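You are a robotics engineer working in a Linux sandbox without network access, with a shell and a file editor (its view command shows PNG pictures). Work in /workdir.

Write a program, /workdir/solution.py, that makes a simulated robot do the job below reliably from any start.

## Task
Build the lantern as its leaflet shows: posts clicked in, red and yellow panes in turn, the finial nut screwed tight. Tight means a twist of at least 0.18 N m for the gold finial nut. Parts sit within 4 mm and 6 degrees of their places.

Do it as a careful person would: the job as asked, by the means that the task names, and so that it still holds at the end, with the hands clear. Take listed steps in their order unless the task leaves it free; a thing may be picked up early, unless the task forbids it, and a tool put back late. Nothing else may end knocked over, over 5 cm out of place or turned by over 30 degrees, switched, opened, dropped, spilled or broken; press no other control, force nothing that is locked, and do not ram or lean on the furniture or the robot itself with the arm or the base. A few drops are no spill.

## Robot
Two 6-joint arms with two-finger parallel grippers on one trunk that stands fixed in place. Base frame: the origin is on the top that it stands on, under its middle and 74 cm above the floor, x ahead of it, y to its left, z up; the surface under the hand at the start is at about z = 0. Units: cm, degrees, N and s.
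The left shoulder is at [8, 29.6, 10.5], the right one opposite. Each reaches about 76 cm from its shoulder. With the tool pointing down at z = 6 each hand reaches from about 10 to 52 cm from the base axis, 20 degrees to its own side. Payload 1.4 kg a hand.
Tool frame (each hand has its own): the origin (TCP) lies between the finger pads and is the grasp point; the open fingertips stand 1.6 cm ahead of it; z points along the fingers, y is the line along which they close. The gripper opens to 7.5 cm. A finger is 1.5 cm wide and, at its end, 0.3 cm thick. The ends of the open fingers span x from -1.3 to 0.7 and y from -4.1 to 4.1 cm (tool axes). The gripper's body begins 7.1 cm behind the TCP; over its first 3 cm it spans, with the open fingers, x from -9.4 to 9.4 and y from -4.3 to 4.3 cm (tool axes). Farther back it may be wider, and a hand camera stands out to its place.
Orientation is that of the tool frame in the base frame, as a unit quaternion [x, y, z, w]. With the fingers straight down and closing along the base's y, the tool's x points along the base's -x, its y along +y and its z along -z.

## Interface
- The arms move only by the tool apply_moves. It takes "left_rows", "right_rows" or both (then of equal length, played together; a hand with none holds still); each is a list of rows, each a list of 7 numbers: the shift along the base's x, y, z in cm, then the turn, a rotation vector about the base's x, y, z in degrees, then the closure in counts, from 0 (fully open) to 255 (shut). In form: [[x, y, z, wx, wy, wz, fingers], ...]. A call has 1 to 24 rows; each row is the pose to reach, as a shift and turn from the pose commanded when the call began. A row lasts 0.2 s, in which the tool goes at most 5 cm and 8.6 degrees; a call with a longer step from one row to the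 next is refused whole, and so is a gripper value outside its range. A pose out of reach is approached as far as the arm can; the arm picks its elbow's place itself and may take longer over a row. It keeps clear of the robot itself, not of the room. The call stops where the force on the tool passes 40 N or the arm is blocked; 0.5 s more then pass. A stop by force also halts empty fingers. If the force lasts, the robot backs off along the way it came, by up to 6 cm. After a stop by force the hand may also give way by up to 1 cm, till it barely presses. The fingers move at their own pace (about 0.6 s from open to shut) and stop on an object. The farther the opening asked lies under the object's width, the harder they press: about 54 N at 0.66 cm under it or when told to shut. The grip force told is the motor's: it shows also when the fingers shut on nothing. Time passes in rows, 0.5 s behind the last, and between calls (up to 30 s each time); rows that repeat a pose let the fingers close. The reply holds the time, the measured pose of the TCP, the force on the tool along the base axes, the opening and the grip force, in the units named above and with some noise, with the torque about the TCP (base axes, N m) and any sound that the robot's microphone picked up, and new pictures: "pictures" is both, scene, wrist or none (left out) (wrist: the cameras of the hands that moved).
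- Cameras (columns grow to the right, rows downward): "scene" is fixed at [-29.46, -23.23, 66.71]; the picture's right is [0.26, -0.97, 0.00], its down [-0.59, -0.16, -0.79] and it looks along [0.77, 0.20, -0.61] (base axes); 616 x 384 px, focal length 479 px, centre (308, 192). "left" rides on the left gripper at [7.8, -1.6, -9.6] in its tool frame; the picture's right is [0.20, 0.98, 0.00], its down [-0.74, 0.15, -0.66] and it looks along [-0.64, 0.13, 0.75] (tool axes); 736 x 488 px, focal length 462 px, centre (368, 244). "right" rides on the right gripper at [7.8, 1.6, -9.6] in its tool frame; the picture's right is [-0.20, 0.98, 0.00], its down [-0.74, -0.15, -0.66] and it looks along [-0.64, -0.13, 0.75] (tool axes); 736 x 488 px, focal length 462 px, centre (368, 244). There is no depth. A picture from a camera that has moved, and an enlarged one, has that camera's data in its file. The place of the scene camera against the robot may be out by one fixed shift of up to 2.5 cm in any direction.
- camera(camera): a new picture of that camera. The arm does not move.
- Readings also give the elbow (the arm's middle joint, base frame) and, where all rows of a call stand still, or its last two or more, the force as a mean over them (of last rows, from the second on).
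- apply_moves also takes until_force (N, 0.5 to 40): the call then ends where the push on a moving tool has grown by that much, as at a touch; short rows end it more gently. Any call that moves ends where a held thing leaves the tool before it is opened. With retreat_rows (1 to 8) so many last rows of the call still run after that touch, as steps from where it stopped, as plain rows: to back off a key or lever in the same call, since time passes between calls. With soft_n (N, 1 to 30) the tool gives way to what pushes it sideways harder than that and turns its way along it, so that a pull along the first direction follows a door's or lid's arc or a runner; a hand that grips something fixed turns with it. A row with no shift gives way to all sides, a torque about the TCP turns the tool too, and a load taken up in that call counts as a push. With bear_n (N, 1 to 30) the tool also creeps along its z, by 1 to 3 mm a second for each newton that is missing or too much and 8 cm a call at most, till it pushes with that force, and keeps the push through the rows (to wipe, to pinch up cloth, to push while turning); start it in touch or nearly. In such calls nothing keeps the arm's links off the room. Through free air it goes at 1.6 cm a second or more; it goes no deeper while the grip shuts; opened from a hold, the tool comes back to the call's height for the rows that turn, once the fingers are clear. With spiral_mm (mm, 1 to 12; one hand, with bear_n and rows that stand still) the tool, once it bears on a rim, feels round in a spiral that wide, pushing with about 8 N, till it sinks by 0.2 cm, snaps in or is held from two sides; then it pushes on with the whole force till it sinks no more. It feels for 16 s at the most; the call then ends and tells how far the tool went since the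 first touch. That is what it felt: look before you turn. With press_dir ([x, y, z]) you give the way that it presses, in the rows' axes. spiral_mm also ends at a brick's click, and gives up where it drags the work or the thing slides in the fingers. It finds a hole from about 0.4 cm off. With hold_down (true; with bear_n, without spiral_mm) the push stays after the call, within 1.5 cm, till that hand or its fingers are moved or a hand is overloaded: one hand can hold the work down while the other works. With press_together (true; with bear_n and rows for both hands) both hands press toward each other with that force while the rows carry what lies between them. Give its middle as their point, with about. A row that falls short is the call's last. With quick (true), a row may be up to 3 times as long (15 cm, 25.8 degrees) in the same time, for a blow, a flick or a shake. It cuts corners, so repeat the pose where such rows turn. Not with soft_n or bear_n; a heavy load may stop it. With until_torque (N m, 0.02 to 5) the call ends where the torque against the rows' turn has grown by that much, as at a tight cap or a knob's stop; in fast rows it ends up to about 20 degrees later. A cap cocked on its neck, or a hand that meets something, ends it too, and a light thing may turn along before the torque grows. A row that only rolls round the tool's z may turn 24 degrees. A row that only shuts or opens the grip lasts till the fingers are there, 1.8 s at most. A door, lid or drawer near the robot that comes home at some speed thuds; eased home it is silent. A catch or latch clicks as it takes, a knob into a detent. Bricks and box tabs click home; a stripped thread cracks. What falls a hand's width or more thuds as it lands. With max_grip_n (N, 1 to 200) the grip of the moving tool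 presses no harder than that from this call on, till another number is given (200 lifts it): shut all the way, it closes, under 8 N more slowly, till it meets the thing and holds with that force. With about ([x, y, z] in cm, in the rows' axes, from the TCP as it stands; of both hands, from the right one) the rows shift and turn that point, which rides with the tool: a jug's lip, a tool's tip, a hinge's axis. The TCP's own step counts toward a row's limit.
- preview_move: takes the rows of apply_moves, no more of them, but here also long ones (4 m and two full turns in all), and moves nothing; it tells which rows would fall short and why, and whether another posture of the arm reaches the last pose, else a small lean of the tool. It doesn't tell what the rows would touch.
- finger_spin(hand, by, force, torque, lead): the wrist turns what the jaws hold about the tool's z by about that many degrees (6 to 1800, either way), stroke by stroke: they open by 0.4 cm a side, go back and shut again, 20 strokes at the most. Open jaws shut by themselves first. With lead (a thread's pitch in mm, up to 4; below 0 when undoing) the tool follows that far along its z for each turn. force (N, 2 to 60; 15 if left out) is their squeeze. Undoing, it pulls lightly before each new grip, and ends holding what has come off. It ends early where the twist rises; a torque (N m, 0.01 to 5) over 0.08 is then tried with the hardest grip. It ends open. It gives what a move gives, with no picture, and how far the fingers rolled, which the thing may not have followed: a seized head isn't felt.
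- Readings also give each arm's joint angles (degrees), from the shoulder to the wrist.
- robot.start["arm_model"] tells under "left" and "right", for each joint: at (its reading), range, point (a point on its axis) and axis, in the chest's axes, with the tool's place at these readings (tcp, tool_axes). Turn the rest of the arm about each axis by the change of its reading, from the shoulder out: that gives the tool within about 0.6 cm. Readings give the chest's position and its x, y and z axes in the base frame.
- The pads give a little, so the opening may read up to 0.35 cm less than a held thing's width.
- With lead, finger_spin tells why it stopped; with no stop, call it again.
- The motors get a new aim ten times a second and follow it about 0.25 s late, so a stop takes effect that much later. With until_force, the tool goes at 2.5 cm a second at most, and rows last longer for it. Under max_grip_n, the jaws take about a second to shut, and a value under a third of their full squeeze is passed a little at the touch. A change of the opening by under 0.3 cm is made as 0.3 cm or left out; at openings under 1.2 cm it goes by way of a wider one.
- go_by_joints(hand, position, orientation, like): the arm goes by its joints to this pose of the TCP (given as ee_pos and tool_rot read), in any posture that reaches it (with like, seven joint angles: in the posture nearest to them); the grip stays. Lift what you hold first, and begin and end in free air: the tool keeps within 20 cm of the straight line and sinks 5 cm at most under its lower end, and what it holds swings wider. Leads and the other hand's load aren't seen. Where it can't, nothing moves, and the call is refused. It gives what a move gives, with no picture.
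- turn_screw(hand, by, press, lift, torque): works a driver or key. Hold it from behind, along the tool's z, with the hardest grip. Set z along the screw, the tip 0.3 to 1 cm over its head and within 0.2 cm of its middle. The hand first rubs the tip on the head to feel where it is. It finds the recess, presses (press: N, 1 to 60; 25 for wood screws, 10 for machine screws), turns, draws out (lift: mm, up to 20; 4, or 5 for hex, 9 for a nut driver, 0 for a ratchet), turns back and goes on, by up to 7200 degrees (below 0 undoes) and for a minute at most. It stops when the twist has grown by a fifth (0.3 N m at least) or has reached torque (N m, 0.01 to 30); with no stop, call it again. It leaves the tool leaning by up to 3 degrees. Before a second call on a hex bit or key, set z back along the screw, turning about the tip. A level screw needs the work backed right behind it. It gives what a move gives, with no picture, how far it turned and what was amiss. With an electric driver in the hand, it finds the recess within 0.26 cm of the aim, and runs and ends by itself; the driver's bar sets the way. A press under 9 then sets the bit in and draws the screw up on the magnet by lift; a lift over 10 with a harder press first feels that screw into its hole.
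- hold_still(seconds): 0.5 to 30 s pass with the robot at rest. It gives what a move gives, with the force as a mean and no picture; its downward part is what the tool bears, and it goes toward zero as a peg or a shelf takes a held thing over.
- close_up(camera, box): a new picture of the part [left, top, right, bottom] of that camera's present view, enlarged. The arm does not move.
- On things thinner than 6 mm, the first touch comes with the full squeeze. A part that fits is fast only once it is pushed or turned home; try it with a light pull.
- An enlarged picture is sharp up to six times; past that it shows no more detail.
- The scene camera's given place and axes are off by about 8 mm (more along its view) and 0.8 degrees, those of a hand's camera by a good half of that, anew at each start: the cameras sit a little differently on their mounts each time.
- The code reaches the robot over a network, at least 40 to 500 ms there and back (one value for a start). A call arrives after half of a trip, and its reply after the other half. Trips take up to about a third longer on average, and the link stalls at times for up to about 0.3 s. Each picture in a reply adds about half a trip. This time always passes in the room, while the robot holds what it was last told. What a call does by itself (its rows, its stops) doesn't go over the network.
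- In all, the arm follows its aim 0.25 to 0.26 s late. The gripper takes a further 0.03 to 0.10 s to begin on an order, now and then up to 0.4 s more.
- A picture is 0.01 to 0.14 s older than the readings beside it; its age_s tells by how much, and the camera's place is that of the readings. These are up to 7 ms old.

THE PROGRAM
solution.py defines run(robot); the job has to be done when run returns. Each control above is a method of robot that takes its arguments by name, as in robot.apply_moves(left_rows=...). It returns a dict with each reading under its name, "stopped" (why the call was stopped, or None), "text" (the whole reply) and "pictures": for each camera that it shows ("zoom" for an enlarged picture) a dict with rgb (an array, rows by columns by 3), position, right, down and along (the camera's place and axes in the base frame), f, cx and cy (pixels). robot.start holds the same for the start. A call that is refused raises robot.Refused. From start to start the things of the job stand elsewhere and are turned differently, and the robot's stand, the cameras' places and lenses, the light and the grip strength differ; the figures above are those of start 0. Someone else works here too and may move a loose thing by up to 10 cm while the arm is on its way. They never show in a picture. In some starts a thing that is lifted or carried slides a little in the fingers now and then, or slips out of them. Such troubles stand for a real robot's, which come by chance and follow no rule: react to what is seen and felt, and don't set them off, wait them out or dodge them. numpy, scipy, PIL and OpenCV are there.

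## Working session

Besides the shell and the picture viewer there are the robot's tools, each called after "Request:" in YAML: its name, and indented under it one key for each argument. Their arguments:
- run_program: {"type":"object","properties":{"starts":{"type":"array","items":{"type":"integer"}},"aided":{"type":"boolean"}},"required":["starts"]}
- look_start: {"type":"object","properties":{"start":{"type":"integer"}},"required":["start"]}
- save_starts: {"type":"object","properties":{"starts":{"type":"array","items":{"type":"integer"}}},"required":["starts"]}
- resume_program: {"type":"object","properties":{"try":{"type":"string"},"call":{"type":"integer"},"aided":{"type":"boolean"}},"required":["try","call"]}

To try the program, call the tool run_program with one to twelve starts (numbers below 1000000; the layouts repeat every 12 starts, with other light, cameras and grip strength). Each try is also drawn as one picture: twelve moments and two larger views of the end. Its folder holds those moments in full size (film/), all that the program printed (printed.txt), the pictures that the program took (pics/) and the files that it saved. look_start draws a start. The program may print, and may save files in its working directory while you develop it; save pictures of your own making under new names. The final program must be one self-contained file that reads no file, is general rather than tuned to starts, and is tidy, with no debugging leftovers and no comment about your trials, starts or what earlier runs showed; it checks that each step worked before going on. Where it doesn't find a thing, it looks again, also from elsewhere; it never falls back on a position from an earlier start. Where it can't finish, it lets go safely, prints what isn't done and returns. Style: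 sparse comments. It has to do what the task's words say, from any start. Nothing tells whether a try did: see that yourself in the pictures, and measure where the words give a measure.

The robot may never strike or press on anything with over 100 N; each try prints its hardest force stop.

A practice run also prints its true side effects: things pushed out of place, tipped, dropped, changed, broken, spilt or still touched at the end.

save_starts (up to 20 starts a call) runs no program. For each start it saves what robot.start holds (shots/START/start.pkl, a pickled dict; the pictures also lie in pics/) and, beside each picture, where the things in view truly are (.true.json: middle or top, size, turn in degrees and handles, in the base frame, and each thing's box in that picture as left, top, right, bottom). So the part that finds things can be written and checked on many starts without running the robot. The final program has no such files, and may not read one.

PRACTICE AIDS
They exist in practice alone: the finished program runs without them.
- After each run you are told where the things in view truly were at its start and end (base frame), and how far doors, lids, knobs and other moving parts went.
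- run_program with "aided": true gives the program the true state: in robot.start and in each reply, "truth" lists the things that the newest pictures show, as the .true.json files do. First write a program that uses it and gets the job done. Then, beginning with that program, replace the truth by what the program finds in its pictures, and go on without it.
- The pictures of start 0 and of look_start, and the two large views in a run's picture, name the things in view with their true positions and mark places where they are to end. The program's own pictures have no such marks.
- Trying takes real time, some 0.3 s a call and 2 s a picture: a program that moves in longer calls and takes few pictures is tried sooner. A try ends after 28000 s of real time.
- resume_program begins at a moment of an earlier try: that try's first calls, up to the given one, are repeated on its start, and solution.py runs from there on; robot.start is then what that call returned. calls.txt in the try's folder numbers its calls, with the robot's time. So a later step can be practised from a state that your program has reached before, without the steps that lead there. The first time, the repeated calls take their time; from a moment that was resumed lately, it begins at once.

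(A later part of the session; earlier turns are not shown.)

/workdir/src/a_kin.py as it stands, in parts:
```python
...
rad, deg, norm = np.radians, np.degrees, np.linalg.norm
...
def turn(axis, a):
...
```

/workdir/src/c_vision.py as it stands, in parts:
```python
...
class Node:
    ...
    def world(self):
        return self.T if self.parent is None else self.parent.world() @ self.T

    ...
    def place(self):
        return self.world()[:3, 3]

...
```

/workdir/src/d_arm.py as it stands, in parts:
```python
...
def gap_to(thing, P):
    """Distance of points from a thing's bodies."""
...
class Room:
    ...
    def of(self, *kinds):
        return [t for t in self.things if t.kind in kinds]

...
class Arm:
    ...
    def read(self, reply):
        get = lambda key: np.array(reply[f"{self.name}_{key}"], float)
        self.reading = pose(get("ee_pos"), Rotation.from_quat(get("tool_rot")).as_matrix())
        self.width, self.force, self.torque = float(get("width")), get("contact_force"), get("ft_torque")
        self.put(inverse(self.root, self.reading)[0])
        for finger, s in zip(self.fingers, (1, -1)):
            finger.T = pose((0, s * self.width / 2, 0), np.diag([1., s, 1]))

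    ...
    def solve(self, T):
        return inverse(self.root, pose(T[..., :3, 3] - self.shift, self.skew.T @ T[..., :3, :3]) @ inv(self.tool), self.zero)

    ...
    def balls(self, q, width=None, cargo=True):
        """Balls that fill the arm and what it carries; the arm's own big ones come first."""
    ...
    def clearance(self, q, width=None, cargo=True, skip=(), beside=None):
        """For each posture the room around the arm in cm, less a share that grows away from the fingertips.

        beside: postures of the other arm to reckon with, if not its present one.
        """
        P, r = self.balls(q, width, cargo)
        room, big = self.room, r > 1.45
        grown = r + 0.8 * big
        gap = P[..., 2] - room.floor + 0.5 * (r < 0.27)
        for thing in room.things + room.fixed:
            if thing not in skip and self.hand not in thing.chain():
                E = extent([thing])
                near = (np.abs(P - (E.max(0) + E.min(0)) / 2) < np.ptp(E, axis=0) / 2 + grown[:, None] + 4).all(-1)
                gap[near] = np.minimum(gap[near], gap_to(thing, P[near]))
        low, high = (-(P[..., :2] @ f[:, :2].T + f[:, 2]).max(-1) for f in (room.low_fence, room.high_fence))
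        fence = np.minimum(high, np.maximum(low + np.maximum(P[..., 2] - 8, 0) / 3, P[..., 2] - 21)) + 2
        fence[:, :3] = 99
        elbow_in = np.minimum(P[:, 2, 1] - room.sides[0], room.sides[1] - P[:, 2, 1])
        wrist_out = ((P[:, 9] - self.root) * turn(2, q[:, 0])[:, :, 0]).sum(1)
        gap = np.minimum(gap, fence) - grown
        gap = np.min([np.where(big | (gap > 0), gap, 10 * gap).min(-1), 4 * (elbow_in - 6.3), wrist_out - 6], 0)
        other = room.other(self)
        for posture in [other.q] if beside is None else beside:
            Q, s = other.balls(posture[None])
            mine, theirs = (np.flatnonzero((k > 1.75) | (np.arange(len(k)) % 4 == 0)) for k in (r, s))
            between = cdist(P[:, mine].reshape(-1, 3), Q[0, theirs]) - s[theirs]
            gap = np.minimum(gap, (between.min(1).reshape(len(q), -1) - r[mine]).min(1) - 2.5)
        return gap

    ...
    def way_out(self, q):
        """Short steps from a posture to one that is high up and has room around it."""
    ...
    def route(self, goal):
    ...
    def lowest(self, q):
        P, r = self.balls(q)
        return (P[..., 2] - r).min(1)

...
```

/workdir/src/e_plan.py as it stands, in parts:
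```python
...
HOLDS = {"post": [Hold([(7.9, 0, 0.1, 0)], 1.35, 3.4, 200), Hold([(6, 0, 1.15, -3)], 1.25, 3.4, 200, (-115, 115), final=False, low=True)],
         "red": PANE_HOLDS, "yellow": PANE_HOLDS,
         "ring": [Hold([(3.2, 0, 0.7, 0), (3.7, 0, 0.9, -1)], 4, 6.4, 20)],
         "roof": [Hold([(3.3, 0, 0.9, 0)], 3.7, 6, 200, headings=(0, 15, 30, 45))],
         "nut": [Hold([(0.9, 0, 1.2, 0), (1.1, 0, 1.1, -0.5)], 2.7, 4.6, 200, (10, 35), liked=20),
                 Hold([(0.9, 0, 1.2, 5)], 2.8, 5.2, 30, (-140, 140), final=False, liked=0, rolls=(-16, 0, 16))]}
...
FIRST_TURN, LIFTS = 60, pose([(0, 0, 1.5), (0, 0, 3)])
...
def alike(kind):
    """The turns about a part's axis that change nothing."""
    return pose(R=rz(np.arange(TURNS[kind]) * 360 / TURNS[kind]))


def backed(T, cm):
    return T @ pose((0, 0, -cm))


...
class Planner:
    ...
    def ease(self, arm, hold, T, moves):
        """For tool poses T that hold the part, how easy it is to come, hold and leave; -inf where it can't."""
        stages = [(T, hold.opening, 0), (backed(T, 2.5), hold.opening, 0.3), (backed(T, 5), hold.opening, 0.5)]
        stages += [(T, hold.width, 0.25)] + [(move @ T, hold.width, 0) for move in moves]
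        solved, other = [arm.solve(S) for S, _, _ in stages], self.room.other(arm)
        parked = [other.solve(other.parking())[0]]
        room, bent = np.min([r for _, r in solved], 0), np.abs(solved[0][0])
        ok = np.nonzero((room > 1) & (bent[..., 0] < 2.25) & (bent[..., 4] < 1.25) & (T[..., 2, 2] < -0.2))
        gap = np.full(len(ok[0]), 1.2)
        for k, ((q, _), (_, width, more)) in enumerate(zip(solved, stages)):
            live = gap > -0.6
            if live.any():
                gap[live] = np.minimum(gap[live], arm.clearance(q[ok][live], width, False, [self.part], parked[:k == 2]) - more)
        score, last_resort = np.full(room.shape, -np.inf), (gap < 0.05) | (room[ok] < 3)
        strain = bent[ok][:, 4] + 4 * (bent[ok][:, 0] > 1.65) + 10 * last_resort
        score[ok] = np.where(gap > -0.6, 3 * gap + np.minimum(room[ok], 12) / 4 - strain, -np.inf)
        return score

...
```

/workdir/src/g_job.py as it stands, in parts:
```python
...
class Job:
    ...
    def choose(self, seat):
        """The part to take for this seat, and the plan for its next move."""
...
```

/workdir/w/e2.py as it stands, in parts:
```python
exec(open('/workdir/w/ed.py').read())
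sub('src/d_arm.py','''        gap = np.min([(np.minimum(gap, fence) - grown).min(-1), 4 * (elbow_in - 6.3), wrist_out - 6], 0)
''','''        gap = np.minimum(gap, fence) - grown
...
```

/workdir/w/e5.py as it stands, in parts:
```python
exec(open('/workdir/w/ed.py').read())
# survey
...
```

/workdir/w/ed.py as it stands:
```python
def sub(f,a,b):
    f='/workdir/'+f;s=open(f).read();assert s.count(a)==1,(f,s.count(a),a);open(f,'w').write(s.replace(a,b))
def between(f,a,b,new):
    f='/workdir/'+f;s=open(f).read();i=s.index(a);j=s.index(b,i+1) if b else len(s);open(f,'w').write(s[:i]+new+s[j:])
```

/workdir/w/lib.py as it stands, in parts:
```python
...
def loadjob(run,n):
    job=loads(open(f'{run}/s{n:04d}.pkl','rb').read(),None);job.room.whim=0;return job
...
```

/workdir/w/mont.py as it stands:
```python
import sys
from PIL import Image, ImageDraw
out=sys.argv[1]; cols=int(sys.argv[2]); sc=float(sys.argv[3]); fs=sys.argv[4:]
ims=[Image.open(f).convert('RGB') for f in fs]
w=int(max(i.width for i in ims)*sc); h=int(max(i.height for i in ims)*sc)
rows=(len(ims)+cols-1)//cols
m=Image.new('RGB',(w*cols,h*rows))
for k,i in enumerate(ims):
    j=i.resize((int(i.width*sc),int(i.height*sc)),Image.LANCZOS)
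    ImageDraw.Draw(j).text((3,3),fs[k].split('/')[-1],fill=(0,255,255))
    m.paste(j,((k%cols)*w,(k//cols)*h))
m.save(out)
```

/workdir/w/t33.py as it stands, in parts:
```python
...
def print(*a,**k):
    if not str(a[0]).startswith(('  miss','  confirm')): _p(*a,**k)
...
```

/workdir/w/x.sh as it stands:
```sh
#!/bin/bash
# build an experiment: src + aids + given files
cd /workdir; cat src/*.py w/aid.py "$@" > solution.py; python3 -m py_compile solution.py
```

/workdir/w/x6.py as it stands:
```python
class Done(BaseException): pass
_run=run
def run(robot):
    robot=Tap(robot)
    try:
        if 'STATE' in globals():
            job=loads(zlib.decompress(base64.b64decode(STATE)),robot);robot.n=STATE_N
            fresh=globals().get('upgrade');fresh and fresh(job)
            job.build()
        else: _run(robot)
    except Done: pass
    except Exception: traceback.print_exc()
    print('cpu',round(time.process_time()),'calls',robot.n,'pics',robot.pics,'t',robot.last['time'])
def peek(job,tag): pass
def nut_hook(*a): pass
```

```bash
cd /workdir; cat > /tmp/c.py <<'E'
exec(open('/workdir/w/lib.py').read())
job=loadjob('/workdir/runs/028_start119',47);part,job.plan=job.choose(job.steps[0]);a=job.plan.arm;a.width=6.4
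for cm in (0,5,8,11,14):
    q,r=a.solve(backed(job.plan.pick,cm));print(cm,deg(q).round(),r.round(),a.clearance(q[None]),a.lowest(q[None]))
q=a.solve(backed(job.plan.pick,5))[0];W=a.way_out(q);print(len(W),deg(W[-1]).round(),a.clearance(W).round(1),a.lowest(W).round())
L=W[-1]+np.linspace(0,1,20)[:,None]*(a.q-W[-1]);print(a.clearance(L).round(1),deg(a.q).round())
P,r=a.balls(L);print(P[:,2].round(1).tolist());print(job.room.sides)
E
python3 /tmp/c.py
```

```text
0 [-119.  -17.  138.   55.    0.   62.] 26.0 [1.06] [2.3]
5 [-119.  -20.  128.   68.    0.   62.] 20.0 [2.11] [7.3]
8 [-119.  -20.  122.   75.    0.   62.] 13.0 [2.1] [10.3]
11 [-119.  -20.  115.   81.    0.   62.] 7.0 [2.1] [13.3]
14 [-119.  -18.  107.   88.    0.   62.] 0.0 [2.1] [16.3]
10 [-125.  -21.  108.   82.    7.   63.] [2.1 2.6 2.7 3.  3.  3.1 3.1 3.  2.8 3. ] [ 7.  8.  9. 10. 11. 12. 14. 15. 16. 16.]
[ 3.   1.6 -0.2 -1.7 -2.9 -3.8 -4.3 -4.5 -4.2 -3.6 -2.6 -1.2  0.6  2.6  2.7  2.6  2.6  2.6  2.5  2.5] [-11. -26.  82.  80.  -1.   2.]
[[10.2, 36.3, 35.1], [9.6, 36.8, 35.1], [8.9, 37.2, 35.0], [8.2, 37.6, 35.0], [7.4, 37.9, 34.9], [6.5, 38.2, 34.9], [5.7, 38.3, 34.8], [4.8, 38.3, 34.8], [3.9, 38.3, 34.7], [3.0, 38.1, 34.7], [2.1, 37.9, 34.6], [1.2, 37.5, 34.6], [0.4, 37.1, 34.5], [-0.4, 36.5, 34.5], [-1.1, 35.9, 34.4], [-1.8, 35.2, 34.3], [-2.4, 34.4, 34.3], [-2.9, 33.5, 34.2], [-3.3, 32.6, 34.2], [-3.7, 31.6, 34.1]]
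(-43.5, 43.5)
```

```bash
cd /workdir; cat > /tmp/c.py <<'E'
exec(open('/workdir/w/lib.py').read())
job=loadjob('/workdir/runs/028_start119',47);room=job.room;ring=room.of('ring')[0]
def why(arm,q,w):
    P,r=arm.balls(q[None],w,False);P=P[0];big=r>1.45;g=r+.8*big;out={}
    for t in room.things+room.fixed:
        if t is not ring: d=gap_to(t,P)-g;out[t.kind+str(t.place[:2].round())]=(d.min().round(1),d.argmin())
    low,high=(-(P[...,:2]@f[:,:2].T+f[:,2]).max(-1) for f in (room.low_fence,room.high_fence))
    f=np.minimum(high,np.maximum(low+np.maximum(P[...,2]-8,0)/3,P[...,2]-21))+2;f[:3]=99;out['fence']=((f-g).min().round(1),(f-g).argmin())
    out['elbow']=(round(4*(min(P[2,1]-room.sides[0],room.sides[1]-P[2,1])-6.3),1),0)
    out['wrist']=(round((P[9]-arm.root)@turn(2,q[0])[:,0]-6,1),0)
    return sorted(out.items(),key=lambda x:x[1][0])[:3]
hold=HOLDS['ring'][0];T=(ring.world()@alike('ring'))[None]@hold.poses[:,None]
for arm in room.arms:
    stages = [(T, hold.opening, 0), (backed(T, 2.5), hold.opening, 0.3), (backed(T, 5), hold.opening, 0.5)]+[(T, hold.width, 0.25)] + [(move @ T, hold.width, 0) for move in LIFTS]
    solved=[arm.solve(S) for S,_,_ in stages];rm=np.min([r for _,r in solved],0);bent=np.abs(solved[0][0])
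    ok=np.nonzero((rm>1)&(bent[...,0]<1.65)&(bent[...,4]<1.25))
    G=np.array([arm.clearance(q[ok],w,False,[ring],[])-m for (q,_),(_,w,m) in zip(solved,stages)])
    for k in np.argsort(-G.min(0))[:7]:
        j=G[:,k].argmin();print(arm.name,G[:,k].min().round(1),j,deg(solved[0][0][ok][k]).round(),why(arm,solved[j][0][ok][k],stages[j][1]))
E
python3 /tmp/c.py; python3 w/mont.py /tmp/m.png 2 1 shots/11/pics/000_scene.png shots/0/pics/000_scene.png runs/028_start119/film/*0[34]*.png | tail -1; ls runs/028_start119/film
```

```text
left -0.8 5 [-94. -19. 139.  63. -24. 108.] [('elbow', (-0.8, 0)), ('trunk[0. 0.]', (0.7, 10)), ('post[18. 15.]', (1.2, 11))]
left -1.1 5 [-94. -19. 138.  64. -24. 108.] [('elbow', (-1.1, 0)), ('trunk[0. 0.]', (0.8, 10)), ('post[18. 15.]', (1.6, 11))]
left -1.4 3 [-91. -12. 134.  57.  -3. -40.] [('trunk[0. 0.]', (-1.1, 12)), ('post[11. 15.]', (-0.1, 21)), ('post[11.  8.]', (0.4, 15))]
left -1.4 2 [-94. -16. 136.  56.   0. -44.] [('trunk[0. 0.]', (-0.9, 10)), ('elbow', (2.5, 0)), ('post[11. 15.]', (2.8, 57))]
left -1.4 2 [-94. -16. 137.  54.   0. -44.] [('trunk[0. 0.]', (-0.9, 10)), ('post[11. 15.]', (2.4, 61)), ('elbow', (2.8, 0))]
left -1.6 3 [-91. -12. 135.  56.  -3. -40.] [('trunk[0. 0.]', (-1.4, 12)), ('post[11. 15.]', (-0.8, 21)), ('post[11.  8.]', (-0.1, 15))]
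left -1.6 3 [-88.  -8. 132.  59.  -6. -37.] [('trunk[0. 0.]', (-1.4, 12)), ('post[11.  8.]', (-0.7, 15)), ('post[11. 15.]', (-0.5, 21))]
right -0.8 3 [87. 42. 67. 69.  6. 81.] [('post[11. 15.]', (-0.5, 14)), ('trunk[0. 0.]', (-0.5, 4)), ('post[11.  8.]', (0.1, 12))]
right -1.1 1 [ 86.  39.  72.  65.  36. -89.] [('post[18.  8.]', (-0.8, 11)), ('post[18. 15.]', (0.3, 11)), ('trunk[0. 0.]', (0.8, 4))]
right -1.3 2 [ 86.  39.  73.  63.  36. -89.] [('post[18.  8.]', (-0.8, 11)), ('post[18. 15.]', (0.6, 11)), ('trunk[0. 0.]', (1.6, 4))]
right -1.3 3 [ 88.  35.  77.  57.  30. -75.] [('post[11.  8.]', (-1.1, 11)), ('trunk[0. 0.]', (-0.9, 5)), ('post[18.  8.]', (0.3, 11))]
right -1.3 3 [ 88.  39.  71.  65.  31. -87.] [('trunk[0. 0.]', (-1.1, 4)), ('post[18.  8.]', (0.6, 11)), ('post[11. 15.]', (0.8, 38))]
right -1.4 3 [ 89.  35.  79.  55.  30. -75.] [('post[11.  8.]', (-1.1, 11)), ('trunk[0. 0.]', (-1.0, 5)), ('post[18.  8.]', (0.4, 11))]
right -1.4 0 [87. 39. 72. 66.  6. 91.] [('post[11. 15.]', (-0.5, 14)), ('trunk[0. 0.]', (-0.4, 4)), ('post[11.  8.]', (-0.3, 12))]
00_0s.png
01_63s.png
02_102s.png
03_203s.png
04_283s.png
05_438s.png
06_605s.png
07_874s.png
08_1021s.png
09_1259s.png
10_1477s.png
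11_1736s.png
```

View /tmp/m.png

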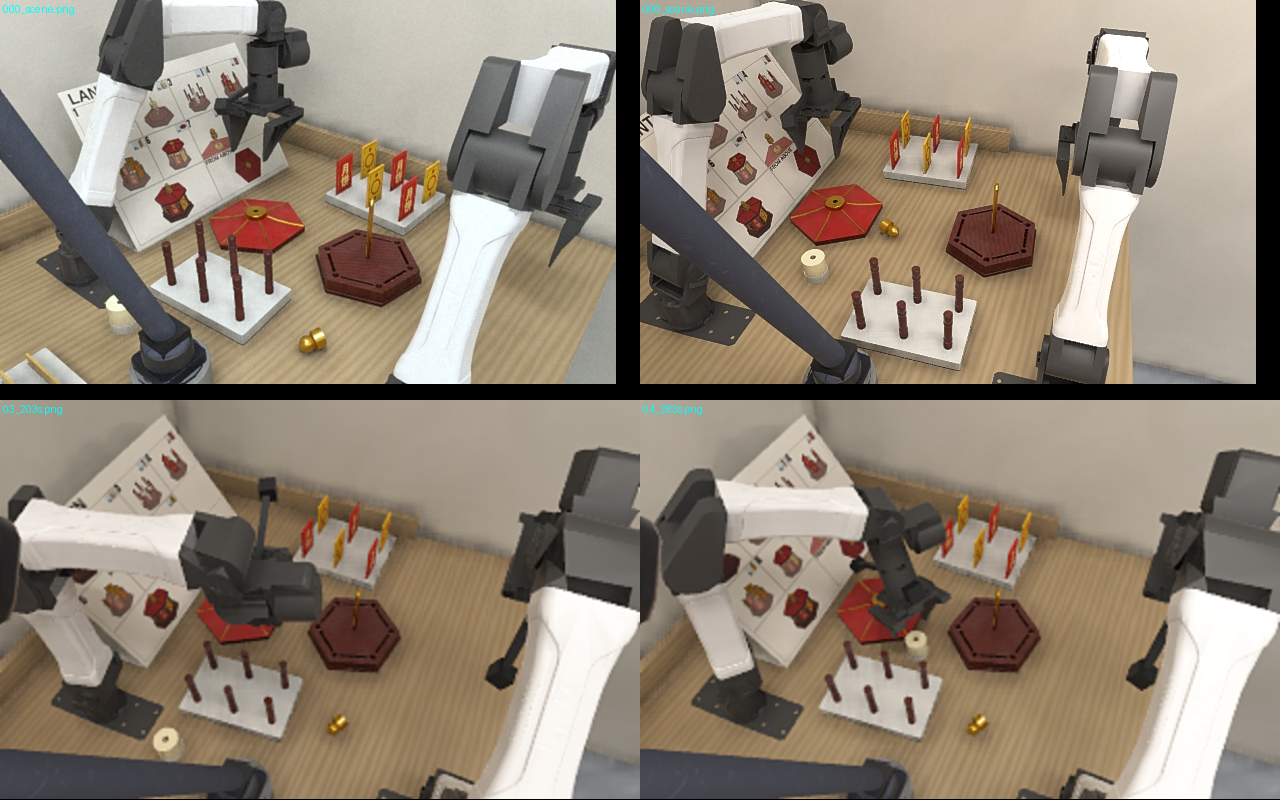

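```bash
cd /workdir; python3 - <<'E'
exec(open('/workdir/w/ed.py').read())
sub('src/d_arm.py','4 * (elbow_in - 6.3)','4 * (elbow_in - 5.5)')
E
cat > /tmp/c.py <<'E'
exec(open('/workdir/w/lib.py').read())
for n in (47,67,88):
  for d in ((0,0,0),(-1,0,0),(0,1,0),(1,-1,0)):
    job=loadjob('/workdir/runs/028_start119',n);job.room.of('ring')[0].T[:3,3]+=d
    try:
        part,job.plan=job.choose(job.steps[0]);a=job.plan.arm;a.width=6.4;print(n,d,round(job.plan.score,1),a.name,deg(a.solve(job.plan.pick)[0]).round(),end=' ')
        print(len(a.route(a.solve(backed(job.plan.pick,5))[0])))
    except Trouble as e: print(e)
E
python3 /tmp/c.py;  sed -i 's/(bent\[..., 0\] < 2.25)/(bent[..., 0] < 1.65)/' src/e_plan.py; python3 /tmp/c.py
```

```text
47 (0, 0, 0) 6.1 left [-119.  -17.  138.   55.    0.   62.] no clear way for the left arm
47 (-1, 0, 0) 6.1 left [-122.  -16.  138.   55.    0.   59.] no clear way for the left arm
47 (0, 1, 0) 6.1 left [-119.  -18.  139.   55.    0.   52.] no clear way for the left arm
47 (1, -1, 0) 2.8 left [-124.  -13.  138.   56.    9.   66.] no clear way for the left arm
67 (0, 0, 0) 5.9 left [-119.  -18.  139.   55.    0.   66.] no clear way for the left arm
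67 (-1, 0, 0) 6.0 left [-122.  -17.  138.   55.    0.   63.] no clear way for the left arm
67 (0, 1, 0) 6.1 left [-119.  -19.  139.   56.    0.   56.] no clear way for the left arm
67 (1, -1, 0) 3.0 left [-124.  -14.  139.   55.    9.   70.] no clear way for the left arm
88 (0, 0, 0) 6.1 left [-119.  -17.  138.   55.    0.   62.] no clear way for the left arm
88 (-1, 0, 0) 6.0 left [-122.  -16.  138.   55.    0.   59.] no clear way for the left arm
88 (0, 1, 0) 6.1 left [-119.  -18.  139.   55.    0.   52.] no clear way for the left arm
88 (1, -1, 0) 2.8 left [-124.  -13.  138.   56.    9.   66.] no clear way for the left arm
47 (0, 0, 0) -5.6 left [-94. -19. 139.  63. -24. 108.] 4
no way to grasp the ring and bring it in
no way to grasp the ring and bring it in
47 (1, -1, 0) -4.7 left [-90. -15. 135.  56.   0. -49.] 4
no way to grasp the ring and bring it in
no way to grasp the ring and bring it in
no way to grasp the ring and bring it in
67 (1, -1, 0) -4.5 left [-90. -14. 135.  55.   0. -45.] 3
88 (0, 0, 0) -5.9 left [-94. -18. 139.  63. -24. 108.] 5
no way to grasp the ring and bring it in
no way to grasp the ring and bring it in
no way to grasp the ring and bring it in
```

```bash
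cd /workdir; cat > /tmp/why.py <<'E'
def why(arm,q,w,skip=()):
    room=arm.room;P,r=arm.balls(q[None],w,False);P=P[0];big=r>1.45;g=r+.8*big;out={}
    for t in room.things+room.fixed:
        if t not in skip: d=gap_to(t,P)-g;out[t.kind+str(t.place[:2].round())]=(d.min().round(1),d.argmin())
    low,high=(-(P[...,:2]@f[:,:2].T+f[:,2]).max(-1) for f in (room.low_fence,room.high_fence))
    f=np.minimum(high,np.maximum(low+np.maximum(P[...,2]-8,0)/3,P[...,2]-21))+2;f[:3]=99;out['fence']=((f-g).min().round(1),(f-g).argmin())
    out['elbow']=(round(4*(min(P[2,1]-room.sides[0],room.sides[1]-P[2,1])-5.5),1),0)
    out['wrist']=(round((P[9]-arm.root)@turn(2,q[0])[:,0]-6,1),0)
    return sorted(out.items(),key=lambda x:x[1][0])[:3]
E
cp /tmp/why.py w/why.py; cat > /tmp/c.py <<'E'
exec(open('/workdir/w/lib.py').read());exec(open('/workdir/w/why.py').read())
job=loadjob('/workdir/runs/028_start119',47);a=job.room.left
for y in range(-40,-126,-10):
    q=rad([y,-19,108,80,0,62]);print(y,a.clearance(q[None],6.4),a.lowest(q[None]),why(a,q,6.4))
E
python3 /tmp/c.py
```

```text
-40 [3.16] [15.87] [('shoulder[ 6. 30.]', (3.2, 0)), ('fence', (4.3, 11)), ('post[18. 15.]', (7.9, 74))]
-50 [3.16] [15.87] [('shoulder[ 6. 30.]', (3.2, 0)), ('fence', (4.8, 3)), ('post[18. 15.]', (6.5, 74))]
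-60 [3.16] [15.87] [('shoulder[ 6. 30.]', (3.2, 0)), ('fence', (4.6, 3)), ('post[18. 15.]', (6.2, 74))]
-70 [3.16] [15.87] [('shoulder[ 6. 30.]', (3.2, 0)), ('fence', (4.4, 3)), ('post[11. 15.]', (6.0, 74))]
-80 [3.16] [15.87] [('shoulder[ 6. 30.]', (3.2, 0)), ('trunk[0. 0.]', (4.4, 10)), ('fence', (4.4, 3))]
-90 [0.44] [15.87] [('trunk[0. 0.]', (0.4, 10)), ('shoulder[ 6. 30.]', (3.2, 0)), ('fence', (4.3, 3))]
-100 [-2.11] [15.87] [('trunk[0. 0.]', (-2.1, 10)), ('shoulder[ 6. 30.]', (3.2, 0)), ('fence', (4.3, 3))]
-110 [-1.22] [15.87] [('trunk[0. 0.]', (-1.2, 10)), ('shoulder[ 6. 30.]', (3.2, 0)), ('fence', (4.4, 3))]
-120 [2.22] [15.87] [('trunk[0. 0.]', (2.2, 10)), ('shoulder[ 6. 30.]', (3.2, 0)), ('fence', (4.5, 3))]
```

```bash
cd /workdir; cp w/src_bak9/e_plan.py src/e_plan.py; python3 - <<'E'
exec(open('/workdir/w/ed.py').read())
sub('src/e_plan.py','''        gap = np.full(len(ok[0]), 1.2)
''','''        gap, least = np.full(len(ok[0]), 1.2), -0.6 - min(self.room.whim, 0.6)
''')
sub('src/e_plan.py','live = gap > -0.6','live = gap > least')
sub('src/e_plan.py','np.where(gap > -0.6, 3','np.where(gap > least, 3')
E
sed -i 's/job.room.of(.ring.)\[0\].T\[:3,3\]+=d/&;job.room.whim=.8/' /tmp/c.py; cat > /tmp/c.py <<'E'
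exec(open('/workdir/w/lib.py').read());exec(open('/workdir/w/why.py').read())
for n in (47,67):
  for d in ((0,0,0),(-.7,0,0),(0,1,0),(0,-1,0),(-.7,.7,0)):
    job=loadjob('/workdir/runs/028_start119',n);ring=job.room.of('ring')[0];ring.T[:3,3]+=d;job.room.whim=.8
    try:
        part,job.plan=job.choose(job.steps[0]);a=job.plan.arm;a.width=6.4;q=a.solve(job.plan.pick)[0];print(n,d,round(job.plan.score,1),a.name,deg(q).round(),why(a,q,6.4,[ring])[:2],end=' ')
        print(len(a.route(a.solve(backed(job.plan.pick,5))[0])))
    except Trouble as e: print(e)
E
python3 /tmp/c.py
```

```text
47 (0, 0, 0) -4.6 left [-94. -19. 139.  63. -24. 108.] [('post[18. 15.]', (0.1, 11)), ('post[11. 15.]', (0.2, 11))] 4
47 (-0.7, 0, 0) -6.2 right [88. 39. 72. 66.  6. 92.] [('trunk[0. 0.]', (-0.9, 4)), ('post[11. 15.]', (-0.4, 14))] 3
47 (0, 1, 0) -5.7 left [-91. -15. 136.  58.  -3. -40.] [('trunk[0. 0.]', (-0.5, 12)), ('post[11. 15.]', (-0.3, 21))] 4
47 (0, -1, 0) -4.5 left [-94. -19. 139.  58. -25.  97.] [('post[18. 15.]', (-0.7, 11)), ('post[11. 15.]', (-0.1, 11))] 4
47 (-0.7, 0.7, 0) -5.9 right [ 87.  40.  71.  64.  36. -88.] [('trunk[0. 0.]', (-0.7, 4)), ('post[11. 15.]', (-0.5, 37))] 3
67 (0, 0, 0) -4.6 left [-93. -16. 138.  54.   0. -48.] [('post[11. 15.]', (-0.4, 21)), ('trunk[0. 0.]', (-0.4, 10))] 4
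67 (-0.7, 0, 0) -6.0 left [-91. -13. 135.  57.  -3. -46.] [('trunk[0. 0.]', (-0.8, 12)), ('post[11. 15.]', (-0.2, 21))] 3
67 (0, 1, 0) -5.1 right [87. 40. 70. 67.  6. 96.] [('post[11. 15.]', (-0.5, 14)), ('trunk[0. 0.]', (-0.4, 4))] 3
67 (0, -1, 0) -4.0 left [-93. -17. 138.  60. -24. 103.] [('post[18. 15.]', (-0.1, 11)), ('trunk[0. 0.]', (0.2, 10))] 4
67 (-0.7, 0.7, 0) -5.9 right [88. 39. 72. 66.  6. 97.] [('trunk[0. 0.]', (-0.8, 4)), ('post[11. 15.]', (-0.4, 15))] 3
```

```bash
cd /workdir; python3 w/t33.py 11 2>&1 | tail -22 | cut -c1-100; w/x.sh w/x6.py
```

```text
  watch 212 5.5 [[ 44. -10.  45.]] [ 12.  18.  44.  82.   4. 111.]
RED  [31.5 -2.7  1.1] 6.0 right lean 30.0 30.0
  watch 290 14.2 [[15. 25. 26.]] [-12. -14. 107.  81. -31.  10.]
RED DETOUR [53.3  9.7  0.5] 3.4 right lean 60.0 60.0
  watch 226 10.1 [[21. 32. 26.]] [ -5. -19.  99.  75. -26.  42.]
RED  [42.  -5.3  1.1] 10.4 left lean 35.0 35.0
  watch 509 14.2 [[ 18. -16.  27.]] [ 20. -12. 102.  72.  10.  32.]
YELLOW  [30.  -8.7  1.1] 8.3 left lean 50.0 50.0
  watch 179 13.7 [[ 14. -27.  24.]] [ 14. -25. 113.  73.  19. -14.]
YELLOW  [ 40.5 -11.3   1.1] 8.0 right lean 45.0 45.0
  watch 603 14.2 [[21.  8. 27.]] [-36.   4.  90.  56. -30. -24.]
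YELLOW  [37.5 -0.9  1.1] 3.3 right lean 45.0 45.0
  watch 160 11.0 [[29. 29. 44.]] [-38. -12.  70.  77.  17.  78.]
ROOF  [36.  -7.   9.9] 11.6 right lean 30.0 30.0
  watch 535 12.5 [[16. 15. 31.]] [-64.  -6.  82.  75.  29.   4.]
NUT DETOUR [ 42. -26.   0.] 4.6 right lean 15.0 9.0
NUT DETOUR [ 16. -10.   0.] 7.2 right lean 39.0 34.0
NUT  [36. -7. 14.] 9.4 right lean 20.0 20.0
  watch 350 12.9 [[42. 23. 24.]] [-17.  -9. 106.  37. -48.  89.]
  strokes -70 60 [36.  -7.  13.8]
The nut's twist is 0.50 N m.
cpu 59 calls 346 t 608
```

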